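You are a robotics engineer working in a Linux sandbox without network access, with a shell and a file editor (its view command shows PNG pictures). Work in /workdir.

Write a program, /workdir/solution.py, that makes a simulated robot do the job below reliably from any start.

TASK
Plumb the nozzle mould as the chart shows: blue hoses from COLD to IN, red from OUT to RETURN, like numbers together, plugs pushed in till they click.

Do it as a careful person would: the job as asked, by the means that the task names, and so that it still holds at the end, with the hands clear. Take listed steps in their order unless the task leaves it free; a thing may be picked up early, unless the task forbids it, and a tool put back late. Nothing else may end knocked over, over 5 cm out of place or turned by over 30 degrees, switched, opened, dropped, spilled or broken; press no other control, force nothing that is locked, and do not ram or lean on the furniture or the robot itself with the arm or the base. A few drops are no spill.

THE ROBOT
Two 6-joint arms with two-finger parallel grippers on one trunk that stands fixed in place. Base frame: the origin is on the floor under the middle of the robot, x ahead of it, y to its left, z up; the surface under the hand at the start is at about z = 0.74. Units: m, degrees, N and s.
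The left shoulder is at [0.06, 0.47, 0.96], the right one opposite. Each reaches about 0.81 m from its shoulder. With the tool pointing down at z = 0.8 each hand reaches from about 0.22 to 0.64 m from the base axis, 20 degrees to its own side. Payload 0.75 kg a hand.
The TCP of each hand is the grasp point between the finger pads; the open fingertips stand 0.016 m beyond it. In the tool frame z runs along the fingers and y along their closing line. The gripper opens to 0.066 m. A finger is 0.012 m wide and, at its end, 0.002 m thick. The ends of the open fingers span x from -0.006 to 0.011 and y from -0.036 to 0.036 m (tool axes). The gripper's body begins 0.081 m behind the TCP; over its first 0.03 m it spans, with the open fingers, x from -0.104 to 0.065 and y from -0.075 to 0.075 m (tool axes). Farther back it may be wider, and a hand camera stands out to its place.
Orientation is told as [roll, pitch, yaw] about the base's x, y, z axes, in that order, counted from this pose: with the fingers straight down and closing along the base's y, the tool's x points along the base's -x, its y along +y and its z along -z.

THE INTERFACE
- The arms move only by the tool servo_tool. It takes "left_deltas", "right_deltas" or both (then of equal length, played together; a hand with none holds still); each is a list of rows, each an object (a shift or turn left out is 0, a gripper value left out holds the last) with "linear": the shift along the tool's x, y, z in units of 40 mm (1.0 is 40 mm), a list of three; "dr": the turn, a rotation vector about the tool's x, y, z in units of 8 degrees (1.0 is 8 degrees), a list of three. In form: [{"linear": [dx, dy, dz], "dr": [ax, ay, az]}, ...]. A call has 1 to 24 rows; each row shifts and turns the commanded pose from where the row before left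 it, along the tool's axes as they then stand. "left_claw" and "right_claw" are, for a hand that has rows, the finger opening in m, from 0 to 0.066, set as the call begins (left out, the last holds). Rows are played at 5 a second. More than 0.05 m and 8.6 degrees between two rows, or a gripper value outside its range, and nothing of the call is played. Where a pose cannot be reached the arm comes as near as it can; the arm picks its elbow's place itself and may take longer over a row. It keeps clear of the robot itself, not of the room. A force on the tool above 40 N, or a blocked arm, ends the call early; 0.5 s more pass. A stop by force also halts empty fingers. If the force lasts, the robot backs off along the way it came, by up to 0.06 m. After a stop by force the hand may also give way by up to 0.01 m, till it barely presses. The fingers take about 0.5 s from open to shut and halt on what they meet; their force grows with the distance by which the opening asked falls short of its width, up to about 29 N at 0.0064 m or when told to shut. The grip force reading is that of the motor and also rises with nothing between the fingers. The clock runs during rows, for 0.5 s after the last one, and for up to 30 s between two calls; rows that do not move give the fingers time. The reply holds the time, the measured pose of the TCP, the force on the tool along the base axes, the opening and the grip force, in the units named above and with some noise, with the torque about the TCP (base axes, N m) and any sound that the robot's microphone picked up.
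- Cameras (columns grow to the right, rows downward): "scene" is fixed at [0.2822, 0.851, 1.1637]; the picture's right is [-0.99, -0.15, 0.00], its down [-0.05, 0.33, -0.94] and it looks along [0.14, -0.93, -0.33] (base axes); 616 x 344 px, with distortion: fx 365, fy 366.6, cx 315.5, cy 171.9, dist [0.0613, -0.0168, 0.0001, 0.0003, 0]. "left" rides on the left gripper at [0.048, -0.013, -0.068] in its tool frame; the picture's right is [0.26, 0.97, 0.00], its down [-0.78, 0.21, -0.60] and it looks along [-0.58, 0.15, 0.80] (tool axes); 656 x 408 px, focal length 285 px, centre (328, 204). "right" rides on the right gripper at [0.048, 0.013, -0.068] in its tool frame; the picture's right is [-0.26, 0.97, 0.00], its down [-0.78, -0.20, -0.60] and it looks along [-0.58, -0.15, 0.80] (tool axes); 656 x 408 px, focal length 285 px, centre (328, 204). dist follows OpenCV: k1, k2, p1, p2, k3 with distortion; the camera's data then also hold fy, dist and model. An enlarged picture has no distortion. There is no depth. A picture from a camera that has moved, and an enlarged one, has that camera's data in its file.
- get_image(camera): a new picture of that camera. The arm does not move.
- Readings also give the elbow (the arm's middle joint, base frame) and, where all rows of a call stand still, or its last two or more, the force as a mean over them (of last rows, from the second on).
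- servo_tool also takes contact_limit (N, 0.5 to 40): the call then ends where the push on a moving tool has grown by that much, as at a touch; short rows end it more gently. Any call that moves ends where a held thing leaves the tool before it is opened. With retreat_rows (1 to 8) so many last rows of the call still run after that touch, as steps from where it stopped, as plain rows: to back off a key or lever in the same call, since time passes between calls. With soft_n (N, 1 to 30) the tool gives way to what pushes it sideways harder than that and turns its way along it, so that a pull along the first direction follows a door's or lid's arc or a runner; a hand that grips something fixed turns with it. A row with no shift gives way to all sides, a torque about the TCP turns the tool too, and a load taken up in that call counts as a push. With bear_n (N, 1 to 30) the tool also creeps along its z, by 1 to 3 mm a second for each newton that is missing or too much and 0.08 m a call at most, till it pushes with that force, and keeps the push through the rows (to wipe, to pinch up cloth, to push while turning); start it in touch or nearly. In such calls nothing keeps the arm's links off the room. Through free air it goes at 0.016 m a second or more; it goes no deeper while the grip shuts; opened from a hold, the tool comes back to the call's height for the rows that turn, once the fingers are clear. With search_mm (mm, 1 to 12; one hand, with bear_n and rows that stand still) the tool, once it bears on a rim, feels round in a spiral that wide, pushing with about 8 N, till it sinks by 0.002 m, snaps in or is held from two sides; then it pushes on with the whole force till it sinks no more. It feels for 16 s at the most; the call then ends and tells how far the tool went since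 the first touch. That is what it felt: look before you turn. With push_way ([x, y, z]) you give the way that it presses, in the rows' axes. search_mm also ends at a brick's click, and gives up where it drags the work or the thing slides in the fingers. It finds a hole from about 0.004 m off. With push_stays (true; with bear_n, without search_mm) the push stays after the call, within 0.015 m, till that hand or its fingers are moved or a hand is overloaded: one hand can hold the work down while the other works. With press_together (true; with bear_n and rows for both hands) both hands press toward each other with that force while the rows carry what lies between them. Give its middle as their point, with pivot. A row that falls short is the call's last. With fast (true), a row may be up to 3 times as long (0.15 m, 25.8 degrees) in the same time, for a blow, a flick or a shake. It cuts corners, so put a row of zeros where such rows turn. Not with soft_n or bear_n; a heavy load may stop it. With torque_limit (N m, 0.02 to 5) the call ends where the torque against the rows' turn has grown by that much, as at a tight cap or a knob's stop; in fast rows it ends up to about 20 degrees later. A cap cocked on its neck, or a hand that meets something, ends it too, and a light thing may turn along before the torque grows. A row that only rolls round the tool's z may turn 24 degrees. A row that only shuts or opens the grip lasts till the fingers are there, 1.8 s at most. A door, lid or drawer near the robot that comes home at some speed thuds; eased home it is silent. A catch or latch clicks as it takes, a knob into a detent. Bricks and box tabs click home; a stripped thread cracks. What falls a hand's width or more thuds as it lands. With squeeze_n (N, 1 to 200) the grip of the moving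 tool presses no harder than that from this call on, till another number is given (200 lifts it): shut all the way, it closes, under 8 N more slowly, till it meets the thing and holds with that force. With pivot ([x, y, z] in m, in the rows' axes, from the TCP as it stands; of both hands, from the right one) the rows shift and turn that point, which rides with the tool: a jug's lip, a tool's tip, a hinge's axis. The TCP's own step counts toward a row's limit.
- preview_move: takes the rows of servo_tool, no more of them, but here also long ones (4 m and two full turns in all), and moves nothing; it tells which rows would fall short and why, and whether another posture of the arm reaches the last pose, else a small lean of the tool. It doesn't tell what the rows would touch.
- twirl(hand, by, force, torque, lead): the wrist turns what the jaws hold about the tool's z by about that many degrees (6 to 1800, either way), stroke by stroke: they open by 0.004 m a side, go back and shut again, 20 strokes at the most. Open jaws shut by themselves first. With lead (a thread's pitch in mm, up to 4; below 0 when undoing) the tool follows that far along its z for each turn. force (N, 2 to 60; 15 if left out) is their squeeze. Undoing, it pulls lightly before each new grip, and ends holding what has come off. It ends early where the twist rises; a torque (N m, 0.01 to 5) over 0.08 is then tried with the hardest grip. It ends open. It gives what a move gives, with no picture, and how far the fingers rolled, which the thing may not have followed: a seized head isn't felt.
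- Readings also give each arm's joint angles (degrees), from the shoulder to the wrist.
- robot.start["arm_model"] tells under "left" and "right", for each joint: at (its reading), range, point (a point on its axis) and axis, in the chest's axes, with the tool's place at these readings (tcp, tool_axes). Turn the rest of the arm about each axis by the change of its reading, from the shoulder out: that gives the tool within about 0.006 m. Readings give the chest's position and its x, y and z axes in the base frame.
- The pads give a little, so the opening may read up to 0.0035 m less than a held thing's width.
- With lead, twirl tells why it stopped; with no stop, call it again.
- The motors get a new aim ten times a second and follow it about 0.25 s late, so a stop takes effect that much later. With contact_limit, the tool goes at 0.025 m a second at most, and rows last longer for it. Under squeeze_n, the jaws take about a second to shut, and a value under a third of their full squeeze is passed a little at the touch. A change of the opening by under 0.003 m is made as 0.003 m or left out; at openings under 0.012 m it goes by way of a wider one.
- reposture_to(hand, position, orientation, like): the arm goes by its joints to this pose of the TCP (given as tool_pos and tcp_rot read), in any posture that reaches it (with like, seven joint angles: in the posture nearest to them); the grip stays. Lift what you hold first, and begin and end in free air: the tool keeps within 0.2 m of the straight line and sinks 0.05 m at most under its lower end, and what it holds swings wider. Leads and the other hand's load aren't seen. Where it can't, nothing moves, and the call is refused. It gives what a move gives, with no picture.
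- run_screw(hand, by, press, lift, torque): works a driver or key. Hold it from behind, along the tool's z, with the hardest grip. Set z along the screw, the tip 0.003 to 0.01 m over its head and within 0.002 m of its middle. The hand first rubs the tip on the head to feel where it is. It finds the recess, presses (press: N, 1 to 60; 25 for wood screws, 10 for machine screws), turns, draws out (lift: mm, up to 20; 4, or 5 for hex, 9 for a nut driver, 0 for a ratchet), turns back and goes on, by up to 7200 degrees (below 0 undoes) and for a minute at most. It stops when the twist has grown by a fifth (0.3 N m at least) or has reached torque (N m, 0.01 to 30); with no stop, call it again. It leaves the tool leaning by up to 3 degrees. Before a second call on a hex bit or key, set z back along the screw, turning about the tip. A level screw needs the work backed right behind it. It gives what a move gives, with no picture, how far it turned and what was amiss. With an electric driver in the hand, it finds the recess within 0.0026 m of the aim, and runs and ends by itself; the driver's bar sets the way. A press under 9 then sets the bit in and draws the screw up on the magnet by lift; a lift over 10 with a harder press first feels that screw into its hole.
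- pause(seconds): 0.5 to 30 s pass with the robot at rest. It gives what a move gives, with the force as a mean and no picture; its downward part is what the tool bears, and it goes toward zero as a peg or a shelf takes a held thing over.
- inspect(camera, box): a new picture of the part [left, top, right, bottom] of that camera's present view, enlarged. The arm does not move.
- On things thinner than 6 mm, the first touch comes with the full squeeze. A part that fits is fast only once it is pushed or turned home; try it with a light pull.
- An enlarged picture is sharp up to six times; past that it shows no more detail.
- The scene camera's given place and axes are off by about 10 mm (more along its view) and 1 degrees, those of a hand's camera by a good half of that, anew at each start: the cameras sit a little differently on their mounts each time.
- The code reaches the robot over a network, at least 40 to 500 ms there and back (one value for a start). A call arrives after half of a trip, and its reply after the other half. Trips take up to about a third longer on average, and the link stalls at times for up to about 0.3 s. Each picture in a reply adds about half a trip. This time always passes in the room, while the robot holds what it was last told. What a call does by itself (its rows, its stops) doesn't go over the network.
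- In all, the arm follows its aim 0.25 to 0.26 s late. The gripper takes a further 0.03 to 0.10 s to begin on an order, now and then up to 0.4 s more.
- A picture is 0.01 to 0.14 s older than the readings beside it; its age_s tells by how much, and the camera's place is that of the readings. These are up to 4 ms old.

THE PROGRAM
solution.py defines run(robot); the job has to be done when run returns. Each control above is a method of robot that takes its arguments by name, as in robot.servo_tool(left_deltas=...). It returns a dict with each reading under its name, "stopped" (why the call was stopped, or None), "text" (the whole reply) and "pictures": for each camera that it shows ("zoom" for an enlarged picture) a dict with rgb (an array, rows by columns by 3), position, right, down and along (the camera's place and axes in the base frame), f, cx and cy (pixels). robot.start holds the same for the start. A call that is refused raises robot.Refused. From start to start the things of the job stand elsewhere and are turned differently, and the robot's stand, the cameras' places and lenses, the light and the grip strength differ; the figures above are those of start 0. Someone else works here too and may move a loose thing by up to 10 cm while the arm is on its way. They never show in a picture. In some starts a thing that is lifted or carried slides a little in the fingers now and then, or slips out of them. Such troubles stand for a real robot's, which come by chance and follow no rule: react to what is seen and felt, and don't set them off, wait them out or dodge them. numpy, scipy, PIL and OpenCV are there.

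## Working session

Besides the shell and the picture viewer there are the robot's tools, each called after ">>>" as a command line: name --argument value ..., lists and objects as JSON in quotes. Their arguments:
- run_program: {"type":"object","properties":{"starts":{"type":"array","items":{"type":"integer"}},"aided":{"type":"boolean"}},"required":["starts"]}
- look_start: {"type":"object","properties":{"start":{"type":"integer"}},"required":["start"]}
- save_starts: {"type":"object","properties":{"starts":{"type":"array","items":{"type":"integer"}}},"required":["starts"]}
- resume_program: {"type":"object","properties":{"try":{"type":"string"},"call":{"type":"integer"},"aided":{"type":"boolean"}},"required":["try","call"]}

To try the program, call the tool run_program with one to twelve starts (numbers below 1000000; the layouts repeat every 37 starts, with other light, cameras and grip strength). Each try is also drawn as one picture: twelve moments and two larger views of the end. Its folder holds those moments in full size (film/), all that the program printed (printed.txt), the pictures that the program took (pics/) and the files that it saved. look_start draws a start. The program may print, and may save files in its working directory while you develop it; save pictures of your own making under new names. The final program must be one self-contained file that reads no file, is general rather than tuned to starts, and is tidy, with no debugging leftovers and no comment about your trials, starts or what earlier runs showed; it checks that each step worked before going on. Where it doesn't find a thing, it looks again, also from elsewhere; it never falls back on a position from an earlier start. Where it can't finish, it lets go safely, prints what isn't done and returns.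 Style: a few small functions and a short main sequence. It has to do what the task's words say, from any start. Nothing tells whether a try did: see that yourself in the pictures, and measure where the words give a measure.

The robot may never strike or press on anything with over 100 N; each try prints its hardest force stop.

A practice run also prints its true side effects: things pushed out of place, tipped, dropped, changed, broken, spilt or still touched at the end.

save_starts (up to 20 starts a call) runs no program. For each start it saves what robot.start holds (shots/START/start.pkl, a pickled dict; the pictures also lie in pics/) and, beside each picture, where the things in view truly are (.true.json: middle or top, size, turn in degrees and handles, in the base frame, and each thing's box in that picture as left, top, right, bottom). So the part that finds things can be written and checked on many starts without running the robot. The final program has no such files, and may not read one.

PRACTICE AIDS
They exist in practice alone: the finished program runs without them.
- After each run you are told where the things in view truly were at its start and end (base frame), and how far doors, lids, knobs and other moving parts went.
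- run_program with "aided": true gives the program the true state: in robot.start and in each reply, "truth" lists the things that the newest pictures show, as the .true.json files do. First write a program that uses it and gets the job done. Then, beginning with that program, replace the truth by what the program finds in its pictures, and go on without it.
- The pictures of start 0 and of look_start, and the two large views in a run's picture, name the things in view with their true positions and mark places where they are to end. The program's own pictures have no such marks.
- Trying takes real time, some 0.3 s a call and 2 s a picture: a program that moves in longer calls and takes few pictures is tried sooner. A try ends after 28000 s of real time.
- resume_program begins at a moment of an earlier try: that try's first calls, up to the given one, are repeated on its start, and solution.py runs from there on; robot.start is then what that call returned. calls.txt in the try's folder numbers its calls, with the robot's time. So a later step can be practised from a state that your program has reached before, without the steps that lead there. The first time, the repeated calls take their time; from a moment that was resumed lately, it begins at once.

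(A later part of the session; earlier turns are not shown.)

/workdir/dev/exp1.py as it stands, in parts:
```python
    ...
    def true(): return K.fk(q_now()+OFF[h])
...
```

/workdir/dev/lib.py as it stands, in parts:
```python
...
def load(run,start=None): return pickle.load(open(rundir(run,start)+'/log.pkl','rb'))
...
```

```bash
cd /workdir; cat src/e_hand.py src/f_job.py
```

```text
# Points on the hand with its fingers ajar, in the tool's axes; the first four are the fingertips.
HAND = np.array([(x, sign * y, z) for x, y, z in [
    (0, 13, 16), (10, 13, 16), (-7, 21, 0), (14, 21, 0), (-16, 30, -20), (-16, 13, -20), (20, 30, -20), (-28, 37, -48),
    (-28, 15, -48), (32, 37, -45), (-22, 76, -74), (-22, 50, -74), (-22, 20, -74), (22, 76, -74), (0, 76, -74),
    (-33, 76, -100), (-33, 30, -100), (-100, 31, -95), (-113, 31, -120), (-62, 31, -112), (60, 22, -70)]
    for sign in (1, -1)]) / 1000
GRIP_POINT, GRIP_AT = np.array([0, 0, 0.0105]), -0.009      # this point of the tool goes to this place on a plug
HOVER, CARRY_Z = 0.05, TABLE + 0.095
DIP = 0.1           # a level push makes the arm rise, so it is aimed down by this slope
WIGGLE = [(24, -0.2), (24, 0.2), (26, -0.3), (26, 0.3), (26, 0), (28, -0.2), (28, 0.2), (29, 0)]     # force, slope
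LEAD = 0.072        # a command much farther from the hand than this counts as a blocked arm


def holding(middle, axis, pitch, roll):
    """The tool's pose for holding a plug, with the fingertips no lower than the table."""
    R = attitude(axis, pitch, roll)
    p = middle + GRIP_AT * axis - R @ GRIP_POINT
    return p + R[:, 2] / R[2, 2] * max(0, TABLE - (p + HAND[:4] @ R.T)[:, 2].min()), R


def strain(arm, station, p, R):
    """Zero for an easy pose with room to spare, 100 or more for one that will not do."""
    ease, room = arm.ease(p, R), station.clearance(p + HAND @ R.T)
    return max(0, 20 - ease) + 3000 * max(0, 0.008 - room) + 100 * (ease < 3 or room < 0.002)


def choose_hold(station, plug, socket):
    """The arm, pitch and two rolls that best suit both the plug where it lies and the socket; None if none will do."""
    axis = station.frame(socket[0])[0]
    seat = station.sockets(socket[0])[socket[1]] - FRONT * axis
    options = []
    for arm, pitch in itertools.product(station.arms, (15, 20, 25, 30, 35)):
        askew = np.degrees(np.arccos(unit((seat - arm.points[0]) * [1, 1, 0]) @ axis))
        put, put_roll = min((strain(arm, station, *holding(seat, axis, pitch, roll)) + abs(roll) / 2, roll)
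                            for roll in (0, -12, 12, -24, 24))
        for roll in 0, -7, 7, -14, 14:
            p, R = holding(plug.middle, plug.axis, pitch, roll)
            take = max(strain(arm, station, p + height * UP, R) for height in (0, HOVER)) + abs(roll)
            cost = take + put + abs(pitch - 24) / 3 + max(0, askew - 35)
            options.append((cost, (arm, pitch, roll, put_roll), ((p + 0.1 * UP, R), (p - 0.008 * UP, R))))
    for cost, hold, poses in sorted(options, key=lambda option: option[0]):
        if cost < 100 and hold[0].can_go(*poses):
            note('hold', round(cost), hold[0].hand, *hold[1:])
            return hold


def holds_plug(arm):
    return abs(arm.width() - 0.015) < 0.0025


def grasp(arm, plug):
    """Shuts the fingers on a plug; gives its middle and axis in the tool's axes, or None."""
    arm.grip(0.0)
    p, R = arm.pose()
    note('  grip', arm.width() * 1e3, arm.reply[arm.hand + '_gripper_force'], R.T @ (plug.middle - p) * 1e3)
    if holds_plug(arm):
        return R.T @ (plug.middle - p) * [1, 0, 1], unit(R.T @ plug.axis * [1, 0, 1])


def pick(arm, plug, pitch, roll):
    """Looks at a loose plug from close by and, if it still lies there, grasps it."""
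    p, R = holding(plug.middle, plug.axis, pitch, roll)
    if not arm.go((p + 0.1 * UP - 0.02 * plug.axis, R), claw=AJAR):
        return None
    lag = arm.glide(p + HOVER * UP, R, -UP)
    before = plug.middle
    share = plug.locate(zoom(arm, plug.middle, 270), (0.004, 0.004, 0.002, 0.12, 0.04))
    note('hover', round(share, 2), (plug.middle - before) * 1e3, plug.middle * 1e3)
    if share < 0.45 or np.linalg.norm(plug.middle - before) > 0.012:
        return None
    p, R = holding(plug.middle, plug.axis, pitch, roll)
    for _ in range(3):
        lag = arm.glide(p + 0.022 * UP, R, -UP, lag)
        note('  glide', (arm.pose()[0] - p - 0.022 * UP) * 1e3, np.degrees(lag))
        if np.linalg.norm(arm.pose()[0] - p - 0.022 * UP) < 0.0015:
            break
    arm.slide(p, R, lag)
    note('  down', (arm.pose()[0] - p) * 1e3)
    return grasp(arm, plug)


def let_go(arm):
    """Opens the fingers and draws them up."""
    arm.grip(CLEAR)
    p, R = arm.pose()
    arm.go((p - 0.04 * R[:, 2], R), (p - 0.08 * R[:, 2] + 0.04 * UP, R), step=0.015)
    arm.sync()


class Delivery:
    """A held plug on its way into a socket."""

    def __init__(self, arm, station, plug, held, socket, roll):
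        self.arm, self.station, self.plug, self.held, self.socket, self.roll = arm, station, plug, held, socket, roll
        self.axis, self.place = station.frame(socket[0])[0], station.sockets(socket[0])[socket[1]]
        self.source, self.lag = arm.pose(), SAG

    def presenting(self, depth, offset=0.0):
        """The tool's pose that puts the plug along the socket, with its tip this deep."""
        middle, own = self.held
        R = attitude(self.axis, 0, self.roll) @ attitude(FINGERS_DOWN @ own, 0).T @ FINGERS_DOWN
        return self.place + depth * self.axis + offset - R @ (middle + TIP * own), R

    def tip(self):
        """Where the tip is from the socket's mouth: how deep, to the left and up."""
        p, R = self.arm.pose()
        return self.station.frame(self.socket[0]) @ (p + R @ (self.held[0] + TIP * self.held[1]) - self.place)

    def over(self, p, R):
        """A pose at carrying height over p, drawn back from the sockets."""
        return np.r_[(p - max(0, (p - self.place) @ self.axis + 0.07) * self.axis)[:2], CARRY_Z], R

    def carry(self):
        """Lifts the plug over the other hoses and brings it in front of the socket."""
        p, R = self.source
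        return self.arm.go((p + 0.025 * UP, R), self.over(p, R), self.over(*self.presenting(-0.045)), step=0.02)

    def put_back(self):
        p, R = self.source
        self.arm.go(self.over(*self.arm.pose()), self.over(p, R), (p + 0.03 * UP, R), (p + 0.01 * UP, R), step=0.015)

    def look(self):
        """Sees how the plug sits in the fingers now; gives the view, or None if the plug is not found there."""
        p, R = self.arm.pose()
        plug, view = self.plug, zoom(self.arm, p + R @ (self.held[0] + 0.01 * self.held[1]))
        for scale in 1, 2.5:
            plug.middle, plug.axis = p + R @ self.held[0], R @ self.held[1]
            share = plug.locate(view, (0.003 * scale, 0.0007, 0.0025 * scale, 0.015, 0.12 * scale), held=True)
            now = R.T @ (plug.middle - p), R.T @ plug.axis
            note('look', round(share, 2), (now[0] - self.held[0]) * 1e3, np.degrees(now[1] - self.held[1]))
            if share > 0.5:
                self.held = now
                return view

    def line_up(self):
        """Looks at the plug and the socket together; False if the plug is not held so that it can go in."""
        arm = self.arm
        p, R = self.presenting(-0.024, -0.006 * UP)
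        self.lag = arm.glide(p - 0.004 * arm.side * R[:, 1], R, self.axis)
        view = holds_plug(arm) and self.look()
        if not view:
            return False
        seen, share = self.station.refine(view, self.socket)
        note('socket', round(share, 2), (seen - self.place) * 1e3)
        if share > 0.4:
            self.place = seen
        return strain(arm, self.station, *self.presenting(TIP - FRONT)) < 100

    def press(self, force, rows, learn=0.0, slope=0.0):
        """Bends the soft joints so that the tip pushes in with this force, and steers the plug level and straight."""
        arm, q, (depth, aside, _) = self.arm, self.arm.joints(), self.tip()
        left = np.cross(UP, self.axis)
        astray = arm.aim(*self.presenting(depth, aside * left)) - q
        self.lag = self.lag + learn * astray
        J, lever = arm.jacobian(q), self.place + (depth - 0.004) * self.axis - arm.pose()[0]
        along, across = (J.T @ np.r_[way, np.cross(lever, way)] / STIFFNESS for way in (self.axis + (slope - DIP) * UP, left))
        most = LEAD / np.linalg.norm(J[:3, 0])
        side = (np.clip(force * along[0], -most, most) - force * along[0]) / across[0]
        arm.play(list(np.linspace(arm.command, q + astray + self.lag + force * along + side * across, rows + 1)[1:]))
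        note('  push', force, round(side), self.tip() * 1e3, np.degrees(arm.pose()[1] @ self.held[1] - self.axis)[1:], arm.reply[arm.hand + '_ft_force'], arm.sounds[-1], (arm.reply['stopped'] or '')[30:55])

    def enter(self):
        """Brings the tip before the hole until it arrives true, then slides it in; False on a miss."""
        for _ in range(8):
            self.lag = self.lag + 0.6 * (self.arm.glide(*self.presenting(-0.002), self.axis, self.lag) - self.lag)
            note('  glide', self.tip() * 1e3, np.degrees(self.lag))
            if np.linalg.norm(self.tip()[1:]) < 0.0007:
                break
        self.arm.slide(*self.presenting(0.002), self.lag, step=0.0015)
        note('  enter', self.tip() * 1e3)
        for force in 5, 9:
            self.press(force, 3)
        return self.tip()[0] > 0.0018

    def click(self):
        """Pushes harder step by step, at last with a wiggle, till the plug is heard to snap in; then eases off."""
        lag, sounds = self.lag, self.arm.sounds
        self.place = self.place + self.tip()[2] * UP
        sounds.clear()
        for force, slope in [(force, 0) for force in (12, 14, 16, 18, 20, 21, 22, 23, 24)] + WIGGLE:
            self.press(force, 2, 0.5, slope)
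            depth, aside, up = self.tip()
            if "snap" in "".join(sounds) or np.hypot(aside, up) > 0.005 or depth > 0.02:
                break
        self.arm.play([self.arm.joints()] * 2)
        self.lag = lag
        return "snap" in "".join(sounds)

    def seat(self):
        """Pushes the entered plug home, with a new grip if need be. Gives "home", "loose" or, if it is out, None."""
        for _ in range(3):
            if self.click():
                return "home"
            seen, (depth, aside, up) = self.look(), self.tip()
            note('seat', self.tip() * 1e3)
            if not seen or depth < 0.004 or np.hypot(aside, up) > 0.003:
                return None
            self.arm.grip(AJAR)
            self.arm.grip(0.0)
            self.look()
        return "loose"

    def finish(self):
        """Gives "home" or "loose" for a plug left in the socket, None for one that was lost or put back."""
        for _ in range(4 * self.carry()):
            if not self.line_up():
                break
            state = self.enter() and self.seat()
            if state:
                return state
            self.arm.slide(*self.presenting(-0.015), self.lag - 1.2 * self.arm.drag)
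        if self.arm.width() > 0.004:
            self.put_back()


# For each colour: the mould's row, the block's row, and the order in which the mould's sockets are filled.
CIRCUITS = {"blue": (1, 0, (0, 1, 2)), "red": (2, 3, (2, 1, 0))}


def scan(station, colour):
    """Views one colour's side of the table from above."""
    arm = station.arms[colour == "red"]
    park(station.arms[colour != "red"])
    ahead, left, _ = station.frame(1)
    views, middle = [], station.rows[1:3, :3].mean(0) - 0.13 * ahead - 0.045 * UP
    arm.grip(OPEN)
    for aside in -0.02, 0.1, 0.22, 0.34, 0.46:
        target = middle + aside * arm.side * left
        if look_at(arm, target, 0.42, station.rows[1, 3], -10):
            views.append(zoom(arm, target, 390))
    return Scan(views, colour, station)


def pairings(ends, links):
    """All ways to pair ends up, with their costs; an end may stay single."""
    if not ends:
        yield 0.0, []
        return
    first, rest = ends[0], ends[1:]
    for cost, pairs in pairings(rest, links):
        yield cost + 60, pairs
    for other in rest:
        if links[first, other][0] < 120:
            for cost, pairs in pairings([end for end in rest if end != other], links):
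                yield cost + links[first, other][0], [(first, other), *pairs]


def next_moves(station, colour, filled):
    """The loose plugs that can go in now, each with how awkward it is and its socket."""
    inner, outer, order = CIRCUITS[colour]
    seen = scan(station, colour)
    plugs = seen.plugs()
    for number in order:
        if (inner, number) in filled and (outer, number) not in filled:
            axis = station.frame(inner)[0]
            plugs.append(Plug(colour, station.sockets(inner)[number] - FRONT * axis, axis, (inner, number)))
    links = seen.links(plugs)
    ranked = sorted(pairings(list(range(len(plugs))), links), key=lambda pairing: pairing[0])
    note('scan', colour, len(plugs), [(round(cost), pairs) for cost, pairs in ranked[:2]])
    REC.log.append(('note', 'plugs', [(p.middle, p.axis, p.socket) for p in plugs]))
    free = [number for number in order if (inner, number) not in filled]
    moves = []
    for i, j in ranked[0][1]:
        a, b = plugs[i], plugs[j]
        under = 30 * (seen.cover(seen.other, np.vstack([a.middle, links[i, j][1], b.middle])).max() > 0.6)
        if b.socket and not a.socket:
            moves.append((15 - order.index(b.socket[1]) + under, a, (outer, b.socket[1])))
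        elif not b.socket and free:
            a = min(a, b, key=lambda plug: (plug.middle - station.rows[outer, :3]) @ (station.rows[outer, :3] - station.rows[inner, :3]))
            moves.append((10 * (station.rows[inner, 0] - a.middle[0]) + under, a, (inner, free[0])))
    return moves


def plumb(station, filled):
    colours, failures = list(CIRCUITS), []
    for _ in range(20):
        moves = []
        for colour in colours:
            if sum(row in CIRCUITS[colour][:2] for row, _ in filled) < 6 and not any(move[0] < 25 for move in moves):
                moves += [(cost + 40 * sum(np.linalg.norm(plug.middle - at) < 0.01 for at in failures), plug, socket)
                          for cost, plug, socket in next_moves(station, colour, filled)]
        if not moves:
            return
        for cost, plug, socket in sorted(moves, key=lambda move: move[0]):
            note('MOVE', round(cost), plug.middle, socket)
            hold = choose_hold(station, plug, socket)
            if hold:
                arm, pitch, take_roll, put_roll = hold
                park(station.arms[arm is station.arms[0]])
                failures.append(plug.middle)
                held = pick(arm, plug, pitch, take_roll)
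                state = held and Delivery(arm, station, plug, held, socket, put_roll).finish()
                note('DONE', state)
                if state:
                    filled[socket] = state
                let_go(arm)
                colours.sort(key=lambda colour: colour != plug.colour)
                break
        else:
            return


def run(robot):
    arms = [Arm(robot, hand) for hand in ("left", "right")]
    for arm in arms:
        arm.sync()
    for arm in arms:
        park(arm)
        View(arm)
    station, filled = Station(arms), {}
    if station.survey():
        note('cal', station.rows, [arm.errors for arm in arms])
        plumb(station, filled)
    for arm in arms:
        park(arm)
    print("filled", len(filled), [k for k, v in filled.items() if v != "home"])
```

```bash
cd /workdir/dev; cat lib.py; echo ------; cat t16.py; echo ------; cat t18.py; echo -----; cat t17.py; echo -----; cat t14.py; echo ----; cat sumr.py; ls ../runs | tail -30; du -sh ../runs; df -h /workdir | tail -1; free -m; nproc
```

```text
import pickle,glob,sys,types,cv2,numpy as np,time
sys.path.insert(0,'/workdir/dev')
from grid import grid
np.set_printoptions(precision=4,suppress=True,linewidth=200)
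def unpack(r):
    if isinstance(r,dict) and r.get('pictures'):
        r=dict(r); r['pictures']={k:{**p,'rgb':cv2.imdecode(p['rgb'],1)} for k,p in r['pictures'].items()}
    return r
def rundir(run,start=None):
    return sorted(glob.glob(f'/workdir/runs/{int(run):03d}_start'+('*' if start is None else str(start))))[0]
def load(run,start=None): return pickle.load(open(rundir(run,start)+'/log.pkl','rb'))
def pics(L):
    for i,(n,k,r) in enumerate(L):
        if n in('get_image','inspect'): yield i,k['camera'],list(unpack(r)['pictures'].values())[0]
def show(ims,cols=3,size=None,name='a'):
    cv2.imwrite(f'/workdir/view/{name}.png',grid(ims,cols,size))
def upright(rgb,text='',flip=True):
    im=(rgb[::-1,::-1,::-1] if flip else rgb[...,::-1]).copy(); cv2.putText(im,str(text),(4,18),0,0.6,(0,255,255),1); return im
def source(parts='abcdef'):
    return ''.join(open(f).read() for f in sorted(glob.glob('/workdir/src/*.py')) if f.split('/')[-1][0] in parts)
class Fake:
    "serves one logged picture at a time"
    def __init__(s,L): s.L=L; s.start=unpack(L[0][2]); s.i=0
    def get_image(s,**k): return unpack(s.L[s.i][2])
    inspect=get_image
def view_at(View,arms,i):
    rb=arms[0].robot; L=rb.L; a=arms[L[i][1]['camera']=='right']
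    a.reply=next(r for n,k,r in L[i::-1] if isinstance(r,dict) and 'left_tool_pos' in r); rb.i=i
    v=View(a); v.i=i; v.rgb=list(rb.get_image()['pictures'].values())[0]['rgb']; return v
def setup(run,start,parts='abcde'):
    "namespace with arms and station as calibrated in that run"
    ns={'note':lambda *a:None}; exec(source(parts),ns)
    L=load(run,start); rb=Fake(L); arms=[ns['Arm'](rb,h) for h in('left','right')]
    st=ns['Station'](arms)
    cal=[r for n,k,r in L if n=='note' and k=='cal']
    if cal:
        st.rows=cal[-1][0]
        for a,e in zip(arms,cal[-1][1]): a.errors=e
    return ns,L,arms,st
def draw(v,outlines,scale=2,flip=True):
    im=cv2.resize(v.rgb[...,::-1],None,fx=scale,fy=scale,interpolation=cv2.INTER_CUBIC)
    for pts,col in outlines:
        for p in v.pixel(pts): cv2.circle(im,tuple(np.int32((p+0.5)*scale-0.5+0.5).clip(-5000,5000).tolist()),1,col,-1)
    return im[::-1,::-1].copy() if flip else im
def callno(run,start,idx,base=0):
    return base+sum(1 for n,k,r in load(run,start)[1:idx+1] if n!='note')
def scans(L):
    "for each scan: index of its note and of its pictures"
    out=[]; idx=[]
    for i,(n,k,r) in enumerate(L):
        if n in('get_image','inspect'): idx.append(i)
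        elif n=='note' and k=='scan': out.append((i,idx)); idx=[]
        elif n=='note' and k in('cal','MOVE','DONE'): idx=[]
    return out
def true_hoses(L,idx,col):
    "hose centre -> set of its plugs' centres, from the truth beside the pictures idx"
    H={}
    for j in idx:
        cur=None
        for t in L[j][2].get('truth') or []:
            if t['name']==col+' hose':
                cur=next((k for k in H if np.linalg.norm(np.subtract(k,t['centre']))<0.004),tuple(t['centre'])); H.setdefault(cur,[])
            elif t['name']==col+' hose plug' and cur is not None:
                if all(np.linalg.norm(np.subtract(c,t['centre']))>0.004 for c in H[cur]): H[cur].append(t['centre'])
            elif 'plug' not in t['name']: cur=None
    return list(H.values())
def owner(H,m):
    d=[(np.linalg.norm(np.subtract(c,m)),h) for h,cs in enumerate(H) for c in cs]
    return min(d)[1] if d and min(d)[0]<0.016 else None
------
"cache light-weight scans for tuning the tracer"
from lib import *
import multiprocessing as mp
def job(rs):
    run,start=rs; ns,L,arms,st=setup(run,start,'abcdef'); out=[]
    for i,idx in scans(L):
        idx=idx[-5:]; col=L[i][2][0]; P=L[i+1][2]
        if len(P)<4: continue
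        V=[view_at(ns['View'],arms,j) for j in idx]; sc=ns['Scan'](V,col,st)
        H=true_hoses(L,idx,col); own=[owner(H,m) for m,a,s in P]
        out.append(dict(run=run,start=start,i=i,col=col,P=P,own=own,V=[dict(origin=v.origin,axes=v.axes,f=v.f,centre=v.centre,maps={'depth':v.maps['depth'].astype(np.float16)}) for v in V]))
    return out
if __name__=='__main__':
    run=int(sys.argv[1]); D=sum(mp.Pool(2).map(job,[(run,int(s)) for s in sys.argv[2:]]),[]); pickle.dump(D,open(f'light{run}.pkl','wb'))
------
"plug detection against the truth"
from lib import *
import multiprocessing as mp
def job(rs):
    run,start,only=rs; ns,L,arms,st=setup(run,start,'abcdef'); out=[]; good=[]; T0=0; n=0; tr=0
    for i,idx in scans(L):
        if only and i not in only: continue
        idx=idx[-5:]; col=L[i][2][0]
        V=[view_at(ns['View'],arms,j) for j in idx]; t0=time.time(); sc=ns['Scan'](V,col,st); P=sc.plugs(); T0+=time.time()-t0; n+=1; tr+=sc.tried
        T=[c for h in true_hoses(L,idx,col) for c in h if c[2]<0.785]
        for c in T:
            e=min([np.linalg.norm(p.middle-c) for p in P]+[1])
            if e>0.009: out.append(f'{start}/{i} miss {c} {e:.3f}')
        for p in P:
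            e=min([np.linalg.norm(p.middle-c) for c in T]+[1])
            if e>0.009 and (col=='blue' or p.score+p.share<1.75): out.append(f'{start}/{i} extra {(p.middle*1e3).round()} {p.score:.2f} {p.share:.2f}')
            elif p.score+p.share<1.7: out.append(f'{start}/{i} weak {(p.middle*1e3).round()} {p.score:.2f} {p.share:.2f}')
    return out+[f'{start}: {T0/n:.1f}s {tr/n:.0f} tried']
if __name__=='__main__':
    run=int(sys.argv[1]); jobs=[(run,int(a.split('/')[0]),[int(x) for x in a.split('/')[1:]]) for a in sys.argv[2:]]
    for o in mp.Pool(2).map(job,jobs,1): print('\n'.join(o))
-----
from lib import *
import multiprocessing as mp
def allpair(ends,K,single):
    if not ends: yield 0.0,[]; return
    f,rest=ends[0],ends[1:]
    for c,p in allpair(rest,K,single): yield c+single,p
    for o in rest:
        for c,p in allpair([e for e in rest if e!=o],K,single): yield c+K[f,o][0],[(f,o)]+p
D=sum((pickle.load(open(f,'rb')) for f in sorted(glob.glob('light*.pkl'))),[])
for d in D:
    own=d['own']
    if own.count(None)==1:
        odd=[h for h in set(own)-{None} if own.count(h)==1]
        if len(odd)==1: own[own.index(None)]=odd[0]
D=[d for d in D if len(d['P'])<=6 and all(d['own'].count(h)<=2 for h in d['own'])]
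def one(args):
    k,subs=args; d=D[k]; src=source('abcd')
    for a,b in subs: assert a in src,a; src=src.replace(a,b)
    ns={}; exec(src,ns); sc=object.__new__(ns['Scan']); sc.views=[]
    for v in d['V']:
        w=object.__new__(ns['View']); w.__dict__.update(v); w.maps={'depth':np.float32(v['maps']['depth'])}; sc.views.append(w)
    P=[ns['Plug'](d['col'],m,a,s) for m,a,s in d['P']]; K=sc.links(P); own=d['own']
    R=sorted(allpair(list(range(len(P))),K,1000),key=lambda p:p[0])
    true=[K[i,j][0] for i,j in K if own[i]==own[j]]
    right=[c for c,p in R if all(own[i]==own[j] for i,j in p)]; wrong=[c for c,p in R if not all(own[i]==own[j] for i,j in p)]
    return true, wrong[0]-right[0], min(K[i,j][0] for i,j in K if own[i]!=own[j])
def test(subs,sel=None,label=''):
    sel=sel or range(len(D)); t0=time.time()
    with mp.Pool(2) as pool: out=pool.map(one,[(k,subs) for k in sel])
    true=np.concatenate([o[0] for o in out]); m=np.array([o[1] for o in out]); o=np.argsort(m)[:10]
    print(label,'true',np.percentile(true,[10,50,90,100]).round(),'margins',[(f"{D[sel[k]]['start']}/{D[sel[k]]['i']}",round(m[k])) for k in o],round(time.time()-t0),'s',flush=True)
    return m
if __name__=='__main__':
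    m=test([],label='base'); sel=list(np.argsort(m)[:14]); pickle.dump(sel,open('sel.pkl','wb'))
    W='4 * self.absence'; C='((bend - curve) / 0.15)'
    for w,c in (12,0.15),(12,0.08),(4,0.08),(25,0.08):
        test([(W,f'{w} * self.absence'),(C,f'((bend - curve) / {c})')],sel,f'{w} {c}')
-----
"show scan views of run/start at the scan note index, with found plugs, best courses and true plugs"
from lib import *
run,start=sys.argv[1:3]; ns,L,arms,st=setup(run,start,'abcdef'); globals().update(ns); ims=[]
use=[int(a) for a in sys.argv[3].split(',')]
for want in map(int,sys.argv[4:]):
    i,idx=min(scans(L),key=lambda s:abs(s[0]-want)); idx=idx[-5:]; col=L[i][2][0]
    V=[view_at(View,arms,j) for j in idx]; sc=Scan(V,col,st); P=sc.plugs()
    P+=[Plug(col,m,a,s) for m,a,s in L[i+1][2] if s]
    K=sc.links(P); R=sorted(pairings(list(range(len(P))),K),key=lambda p:p[0])
    print(i,col,[(round(c),p) for c,p in R[:2]])
    for p in P: print('   ',(p.middle*1e3).round(),p.axis.round(2),p.socket or (round(p.score,2),round(p.share,2)))
    T={tuple(t['centre']) for j in idx for t in L[j][2].get('truth') or [] if t['name']==col+' hose plug'}; print('   true',sorted(T))
    for v in [V[u] for u in use]:
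        im=v.rgb.copy()
        for k,c in zip(R[0][1],((255,255,0),(0,255,0),(255,0,255),(0,255,255))): cv2.polylines(im,[np.int32(v.pixel(K[k][1])*16)],False,c,1,cv2.LINE_AA,4)
        for p in P: cv2.circle(im,tuple(np.int32(v.pixel(p.middle)).tolist()),3,(255,255,255),-1)
        ims.append(upright(im,f'{start} {i}'))
show(ims,len(use))
----
import sys,glob,re
run=int(sys.argv[1]); starts=sys.argv[2:] or sorted((d.split('start')[-1] for d in glob.glob(f'/workdir/runs/{run:03d}_start*')),key=int)
for s in starts:
    try: T=open(f'/workdir/runs/{run:03d}_start{s}/notes.txt').read().splitlines()
    except Exception: continue
    out=[]; cur=None
    for l in T:
        w=l.split()
        if len(w)<2 or not w[0].isdigit(): continue
        if w[1]=='scan':
            c=[int(x) for x in re.findall(r'\((\d+), \[',l)]
            m=c[1]-c[0] if len(c)>1 else 0
            if m<30 or int(w[3])%2: out.append(f'<{w[0]} {w[2][0]}{w[3]} m{m}>')
        elif w[1]=='MOVE': cur=dict(i=w[0],s=''.join(re.findall(r'\((\d), (\d)\)',l)[0]),e=0,f='',x='')
        elif w[1]=='enter': cur['e']+=1
        elif w[1]=='seat': cur['x']+='R'
        elif w[1]=='hover' and float(w[2])<0.7: cur['x']+='h'+w[2]
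        elif w[1]=='grip' and not 12.5<float(w[2])<17.5: cur['x']+='g'+w[2]
        elif w[1]=='look' and float(w[2])<0.55: cur['x']+='l'
        elif w[1]=='push' and 'snap' in l: cur['f']=w[2]
        elif w[1]=='DONE':
            ok=w[2]=='home' and cur['e']==1 and not cur['x'] and int(cur['f'] or 0)<24
            out.append(cur['s'] if ok else f"[{cur['i']} {cur['s']} e{cur['e']} f{cur['f']} {cur['x']} {w[2]}]")
        elif w[1].isupper() and w[1] not in('MOVE','DONE'): out.append(f'{{{w[0]} {w[1]}}}')
    print(s,':',' '.join(out))
014_start4
014_start5
014_start9
015_start0
016_start0
017_start0
018_start0
019_start0
020_start0
021_start0
022_start0
023_start0
024_start0
025_start1
025_start10
025_start2
025_start9
026_start0
027_start10
027_start11
027_start12
027_start13
027_start2
027_start3
027_start4
027_start5
027_start6
027_start7
027_start8
027_start9
1.7G	../runs
/dev/vda        252G  3.4G   78G   5% /
               total        used        free      shared  buff/cache   available
Mem:            3984         356        3318          13         536        3627
Swap:              0           0           0
2
```

View /workdir/start0/pics/000_scene.png

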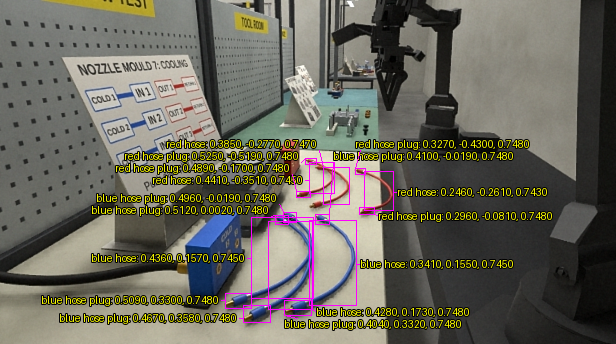

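```bash
cd /workdir/dev; cat layouts.py; ls ../shots | wc -l; ls ../shots/3 ../shots/3/pics; python3 - <<'E'
import json,glob
for f in sorted(glob.glob('/workdir/shots/3/pics/*.true.json')):
    T=json.load(open(f)); print(f); 
    for t in (T if isinstance(T,list) else T.get('things',T)): print('  ',{k:v for k,v in t.items() if k!='box'})
    break
E
ls ../runs/027_start3; cat ../runs/027_start3/printed.txt | head -20
```

```text
import json, numpy as np, cv2, pickle
tiles=[]
for s in range(37):
    things={}
    for c in ['scene','left','right']:
        for t in json.load(open(f'shots/{s}/pics/000_{c}.true.json'))['things']:
            things[(t['name'],tuple(t['centre']))]=t
    im=np.full((200,400,3),255,np.uint8)
    P=lambda p:(int(200-p[1]*330),int(200-(p[0]-0.15)*330))
    n=0
    for (nm,_),t in things.items():
        col=(255,0,0) if 'blue' in nm else (0,0,255)
        if 'plug' in nm:
            n+=1
            a=np.radians(t['yaw']+90); c=np.array(t['centre'][:2]); d=np.array([np.cos(a),np.sin(a)])*0.019
            cv2.line(im,P(c-d),P(c+d),col,4)
        elif 'hose' in nm:
            a,b,m=[np.array(x[:2]) for x in (t['corners'][0],t['corners'][1],t['centre'])]
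            cv2.polylines(im,[np.array([P(a),P(m),P(b)])],False,col,1)
        else: print(s,t)
    cv2.putText(im,f'{s} n={n}',(2,15),0,0.5,(0,0,0),1)
    cv2.rectangle(im,(0,0),(399,199),(0,0,0))
    tiles.append(im)
    pl=np.array([t['centre'] for (nm,_),t in things.items() if 'plug' in nm])
    print(s,len(pl),pl.min(0),pl.max(0))
while len(tiles)%5: tiles.append(tiles[0]*0)
cv2.imwrite('view/lay.png',np.vstack([np.hstack(tiles[i:i+5]) for i in range(0,len(tiles),5)]))
ims=[]
for s in range(37):
    d=pickle.load(open(f'shots/{s}/start.pkl','rb'))
    im=cv2.resize(d['pictures']['scene']['rgb'],(400,224)).copy(); cv2.putText(im,str(s),(5,20),0,0.7,(255,255,0),2); ims.append(im)
while len(ims)%5: ims.append(ims[0]*0)
cv2.imwrite('view/scenes.png',np.vstack([np.hstack(ims[i:i+5]) for i in range(0,len(ims),5)])[...,::-1])
37
../shots/3:
pics
start.pkl

../shots/3/pics:
000_left.json
000_left.png
000_left.true.json
000_right.json
000_right.png
000_right.true.json
000_scene.json
000_scene.png
000_scene.true.json
/workdir/shots/3/pics/000_left.true.json
   {'name': 'blue hose', 'centre': [0.4, 0.245, 0.748], 'corners': [[0.484, 0.108, 0.751], [0.415, 0.406, 0.748], [0.397, 0.383, 0.746], [0.45, 0.126, 0.752]], 'top_z': 0.752}
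   {'name': 'blue hose plug', 'centre': [0.432, 0.425, 0.748], 'size': [0.016, 0.016, 0.038], 'yaw': -41.0, 'tilt': 90, 'foot_top_z': [0.74, 0.756]}
   {'name': 'blue hose plug', 'centre': [0.508, 0.097, 0.748], 'size': [0.016, 0.016, 0.038], 'yaw': -113.0, 'tilt': 84, 'foot_top_z': [0.737, 0.759]}
   {'name': 'blue hose', 'centre': [0.33, 0.157, 0.747], 'corners': [[0.376, 0.0, 0.748], [0.382, 0.311, 0.751], [0.36, 0.292, 0.752], [0.362, 0.013, 0.747]], 'top_z': 0.752}
   {'name': 'blue hose plug', 'centre': [0.402, 0.327, 0.748], 'size': [0.016, 0.016, 0.038], 'yaw': -53.0, 'tilt': 84, 'foot_top_z': [0.737, 0.76]}
   {'name': 'blue hose plug', 'centre': [0.396, -0.017, 0.748], 'size': [0.016, 0.016, 0.038], 'yaw': -131.0, 'tilt': 90, 'foot_top_z': [0.74, 0.756]}
   {'name': 'blue hose', 'centre': [0.439, 0.207, 0.745], 'corners': [[0.492, 0.362, 0.748], [0.477, 0.351, 0.747], [0.475, 0.044, 0.748], [0.475, 0.044, 0.748]], 'top_z': 0.748}
   {'name': 'blue hose plug', 'centre': [0.514, 0.377, 0.748], 'size': [0.016, 0.016, 0.038], 'yaw': -55.0, 'tilt': 90, 'foot_top_z': [0.74, 0.756]}
   {'name': 'blue hose plug', 'centre': [0.491, 0.024, 0.748], 'size': [0.016, 0.016, 0.038], 'yaw': -140.0, 'tilt': 90, 'foot_top_z': [0.74, 0.756]}
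   {'name': 'red hose', 'centre': [0.323, -0.195, 0.747], 'corners': [[0.421, -0.326, 0.751], [0.313, -0.031, 0.748], [0.304, -0.048, 0.747], [0.403, -0.318, 0.752]], 'top_z': 0.752}
   {'name': 'red hose plug', 'centre': [0.325, -0.008, 0.748], 'size': [0.016, 0.016, 0.038], 'yaw': -29.0, 'tilt': 90, 'foot_top_z': [0.74, 0.756]}
   {'name': 'red hose plug', 'centre': [0.446, -0.334, 0.748], 'size': [0.016, 0.016, 0.038], 'yaw': -109.0, 'tilt': 83, 'foot_top_z': [0.737, 0.76]}
   {'name': 'red hose', 'centre': [0.439, -0.358, 0.745], 'corners': [[0.501, -0.205, 0.748], [0.493, -0.21, 0.747], [0.462, -0.513, 0.747], [0.468, -0.52, 0.748]], 'top_z': 0.748}
   {'name': 'red hose plug', 'centre': [0.523, -0.19, 0.748], 'size': [0.016, 0.016, 0.038], 'yaw': -55.0, 'tilt': 90, 'foot_top_z': [0.74, 0.756]}
   {'name': 'red hose plug', 'centre': [0.486, -0.539, 0.748], 'size': [0.016, 0.016, 0.038], 'yaw': -137.0, 'tilt': 90, 'foot_top_z': [0.74, 0.756]}
   {'name': 'red hose', 'centre': [0.418, -0.216, 0.751], 'corners': [[0.487, -0.367, 0.748], [0.436, -0.055, 0.748], [0.424, -0.07, 0.747], [0.479, -0.362, 0.747]], 'top_z': 0.761}
calls.txt
film
film.png
log.pkl
notes.txt
pics
printed.txt
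solution.py
filled 12 []
calls 994 real 1288 cpu 103
```

```bash
cd /workdir; python3 dev/layouts.py >/dev/null; ls view
```

```text
a.png
b.png
c.png
lay.png
m.png
scenes.png
```

View /workdir/view/lay.png

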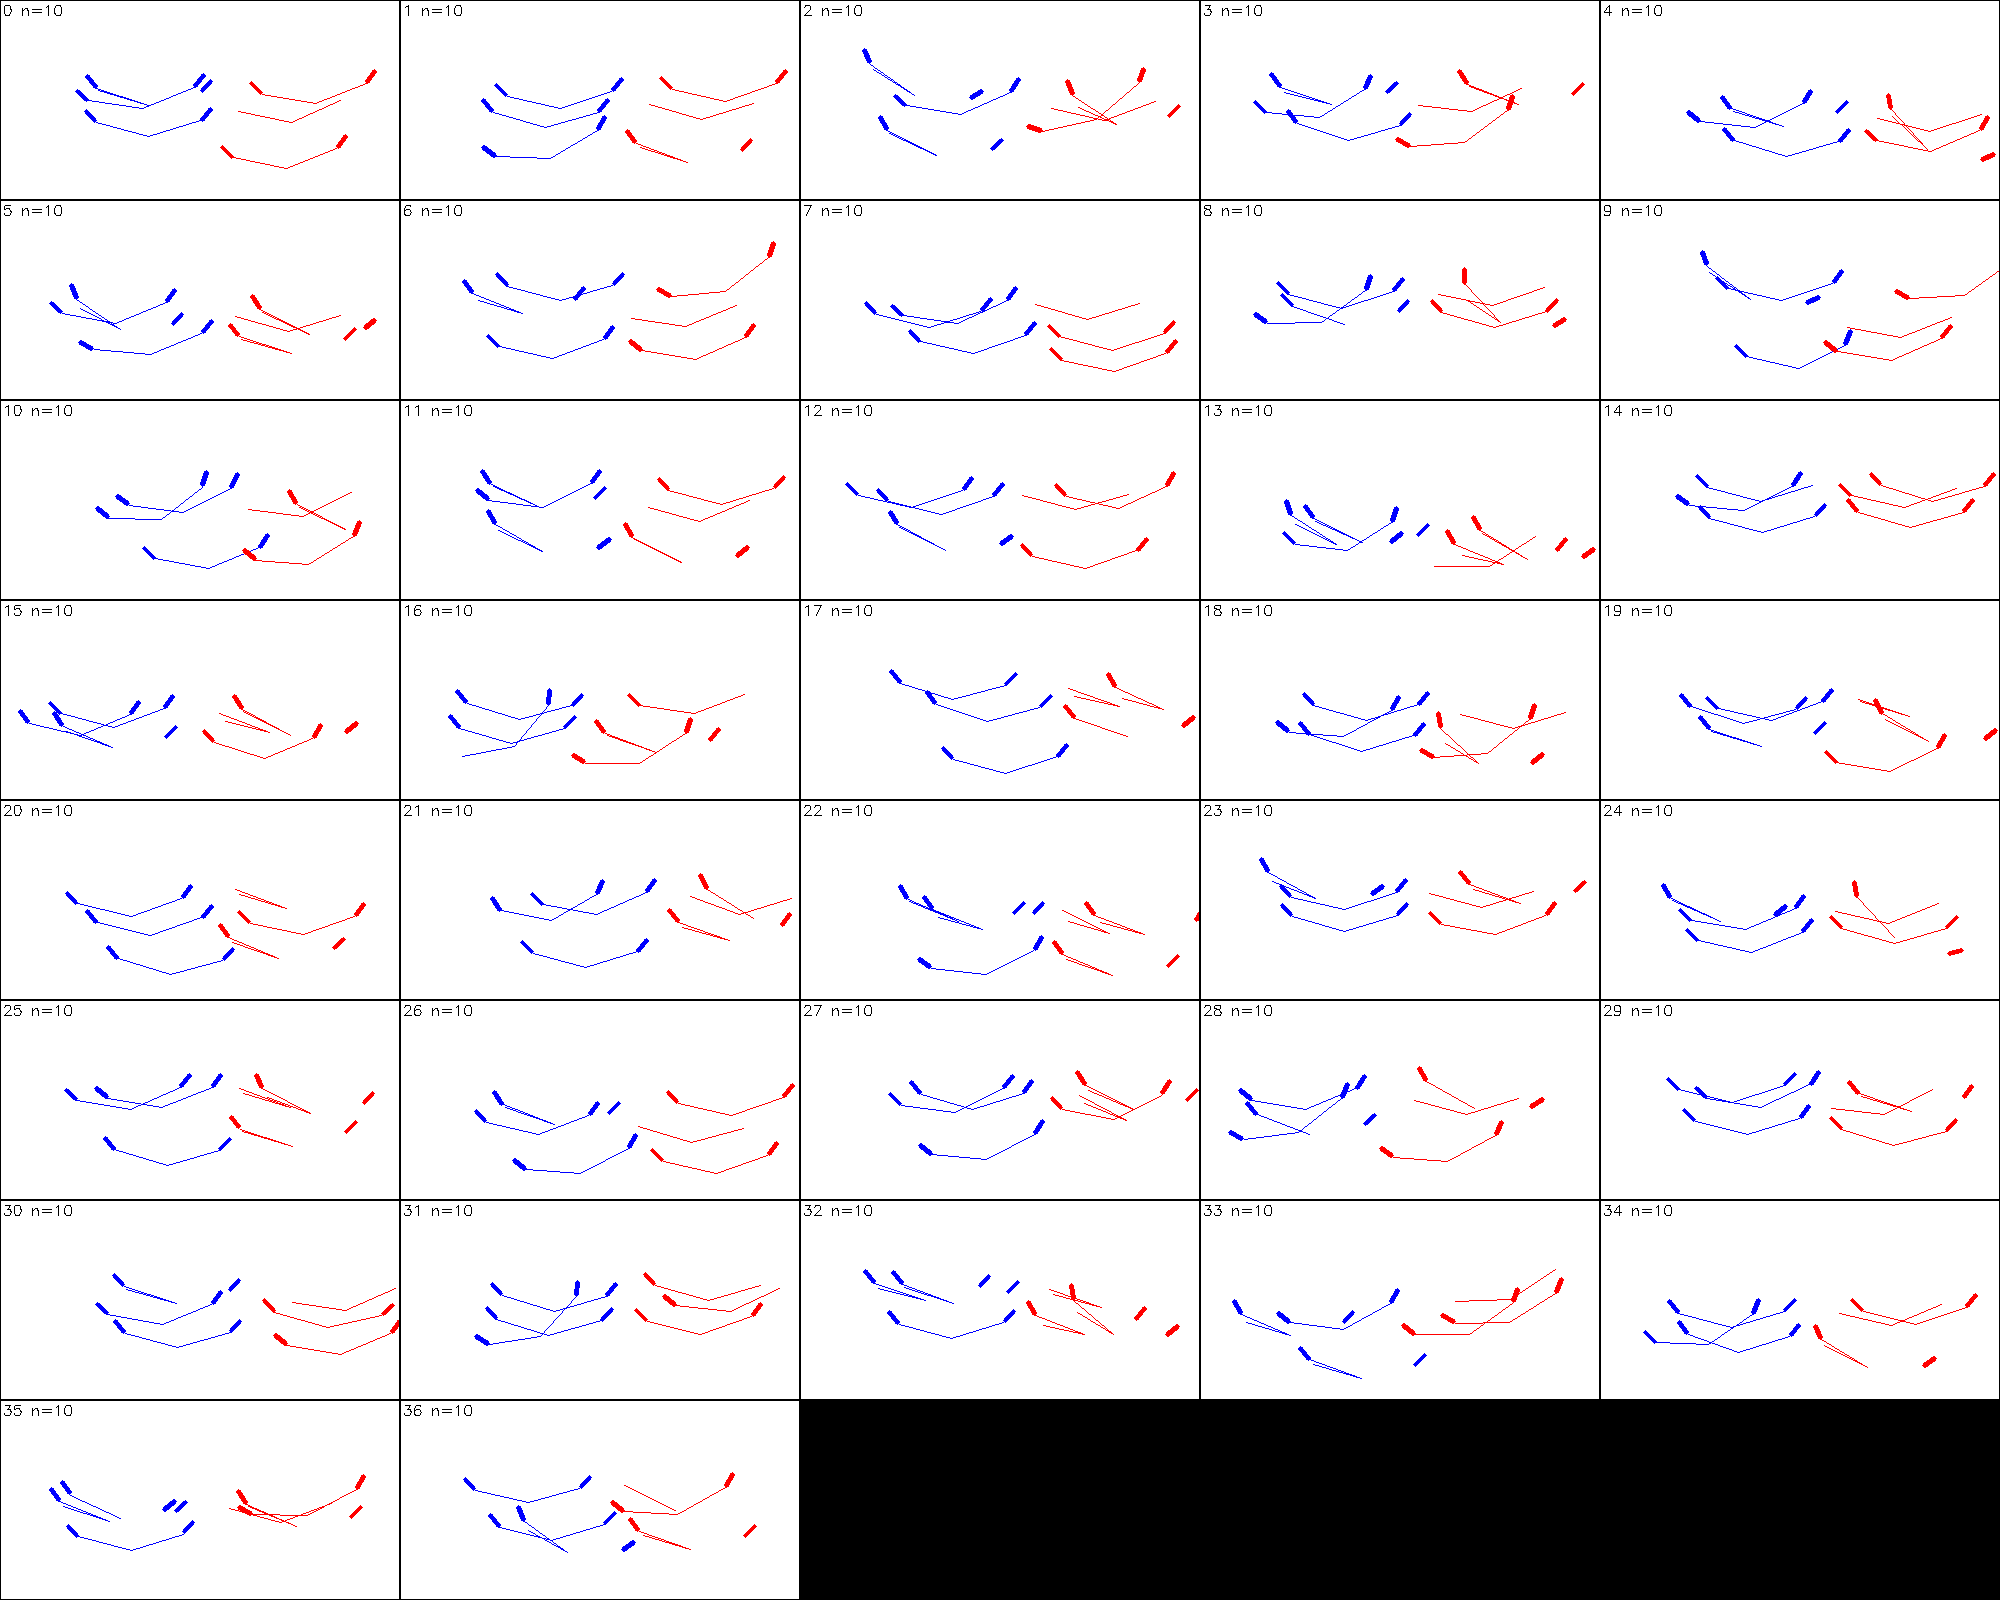

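```bash
cd /workdir/dev; python3 sumr.py 27; python3 sumr.py 25; python3 t14.py 27 13 0,1,2 70 363 526
```

```text
2 : 
3 : 10 11 12 <254 b8 m23> 02 01 00 [437 22 e0 f  None] 22 [531 21 e3 f21  home] 20 30 31 [811 32 e0 f l None] [848 32 e4 f  None] 32
4 : 
5 : 
6 : [74 10 e1 f26  home] 11 12 [278 02 e1 f24  home] 01 00 22 21 20 30 31 [783 32 e2 f22  home]
7 : <70 b5 m110> 10 <130 b5 m101> 11 <194 b5 m54> [196 01 e0 f h0.53 None] 12 02 <355 b5 m101> 01 00 [476 22 e0 f g9.299999999999999 None] [510 22 e0 f g7.2 None] <543 r5 m109> 22 <601 r5 m102> [603 21 e2 f22  home] <680 r5 m54> 31 <734 r3 m101> 32 <790 r1 m0>
8 : 10 <136 b6 m6> 11 <196 b6 m7> 12 02 01 00 <443 r6 m7> [445 22 e2 f22  home] <514 r6 m9> [516 21 e0 f  None] <550 r6 m16> 21 <612 r6 m9> 31 <668 r4 m10> 32 20 [784 30 e1 f26  home]
9 : 
10 : 
11 : 
12 : 
13 : [75 10 e2 f23 h0.55 home] [148 11 e2 f22  home] [223 12 e0 f  None] [259 12 e0 f  None] 01 [365 12 e1 f  None] <414 b3 m106> 00 [478 12 e0 f h0.59 None] 22 21 20 30 31 32 <878 b1 m0>
73 blue [(28, [(0, 3), (1, 4), (2, 5)]), (138, [(0, 3), (1, 4)])]
    [359. -68. 748.] [ 0.66 -0.75  0.02] (np.float64(0.96), np.float64(1.0))
    [338.  11. 747.] [ 0.59 -0.81 -0.08] (np.float64(0.95), np.float64(1.0))
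    [335. 337. 749.] [0.71 0.71 0.01] (np.float64(0.94), np.float64(1.0))
    [416. 277. 748.] [0.85 0.53 0.01] (np.float64(0.9), np.float64(1.0))
    [428. 339. 749.] [0.94 0.35 0.01] (np.float64(0.9), np.float64(0.99))
    [407.  17. 747.] [ 0.93 -0.35 -0.08] (np.float64(0.88), np.float64(1.0))
   true [(0.337, 0.336, 0.748), (0.34, 0.01, 0.748), (0.362, -0.069, 0.748), (0.408, 0.016, 0.748), (0.418, 0.276, 0.748), (0.431, 0.338, 0.748)]
363 blue [(75, [(1, 2)]), (180, [])]
    [378. 269. 748.] [0.99 0.15 0.01] (np.float64(0.97), np.float64(1.0))
    [306. 286. 749.] [ 0.57  0.82 -0.08] (np.float64(0.94), np.float64(1.0))
    [442.   3. 790.] [1. 0. 0.] (1, 0)
   true [(0.307, 0.285, 0.748), (0.38, 0.268, 0.748), (0.388, 0.018, 0.749), (0.445, -0.043, 0.79), (0.445, 0.003, 0.79), (0.445, 0.205, 0.79)]
526 red [(88, [(0, 4), (1, 3), (2, 5)]), (153, [(0, 6), (1, 3), (2, 5)])]
    [ 363. -423.  748.] [ 0.89 -0.46 -0.  ] (np.float64(0.98), np.float64(1.0))
    [ 337. -152.  749.] [0.87 0.5  0.02] (np.float64(0.96), np.float64(1.0))
    [ 383. -232.  748.] [0.88 0.47 0.01] (np.float64(0.96), np.float64(1.0))
    [ 317. -491.  748.] [ 0.73 -0.68 -0.06] (np.float64(0.95), np.float64(0.99))
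    [262. -84. 748.] [0.55 0.83 0.  ] (np.float64(0.91), np.float64(1.0))
    [ 292. -571.  746.] [ 0.6  -0.8   0.04] (np.float64(0.9), np.float64(1.0))
    [248. -84. 789.] [ 0.6   0.73 -0.33] (np.float64(0.83), np.float64(0.92))
   true [(0.292, -0.57, 0.748), (0.318, -0.49, 0.748), (0.34, -0.152, 0.748), (0.384, -0.232, 0.748)]Traceback (most recent call last):
  File "/workdir/dev/sumr.py", line 13, in <module>
    if m<30 or int(w[3])%2: out.append(f'<{w[0]} {w[2][0]}{w[3]} m{m}>')
               ~~~^^^^^^
ValueError: invalid literal for int() with base 10: '[(34,'
```

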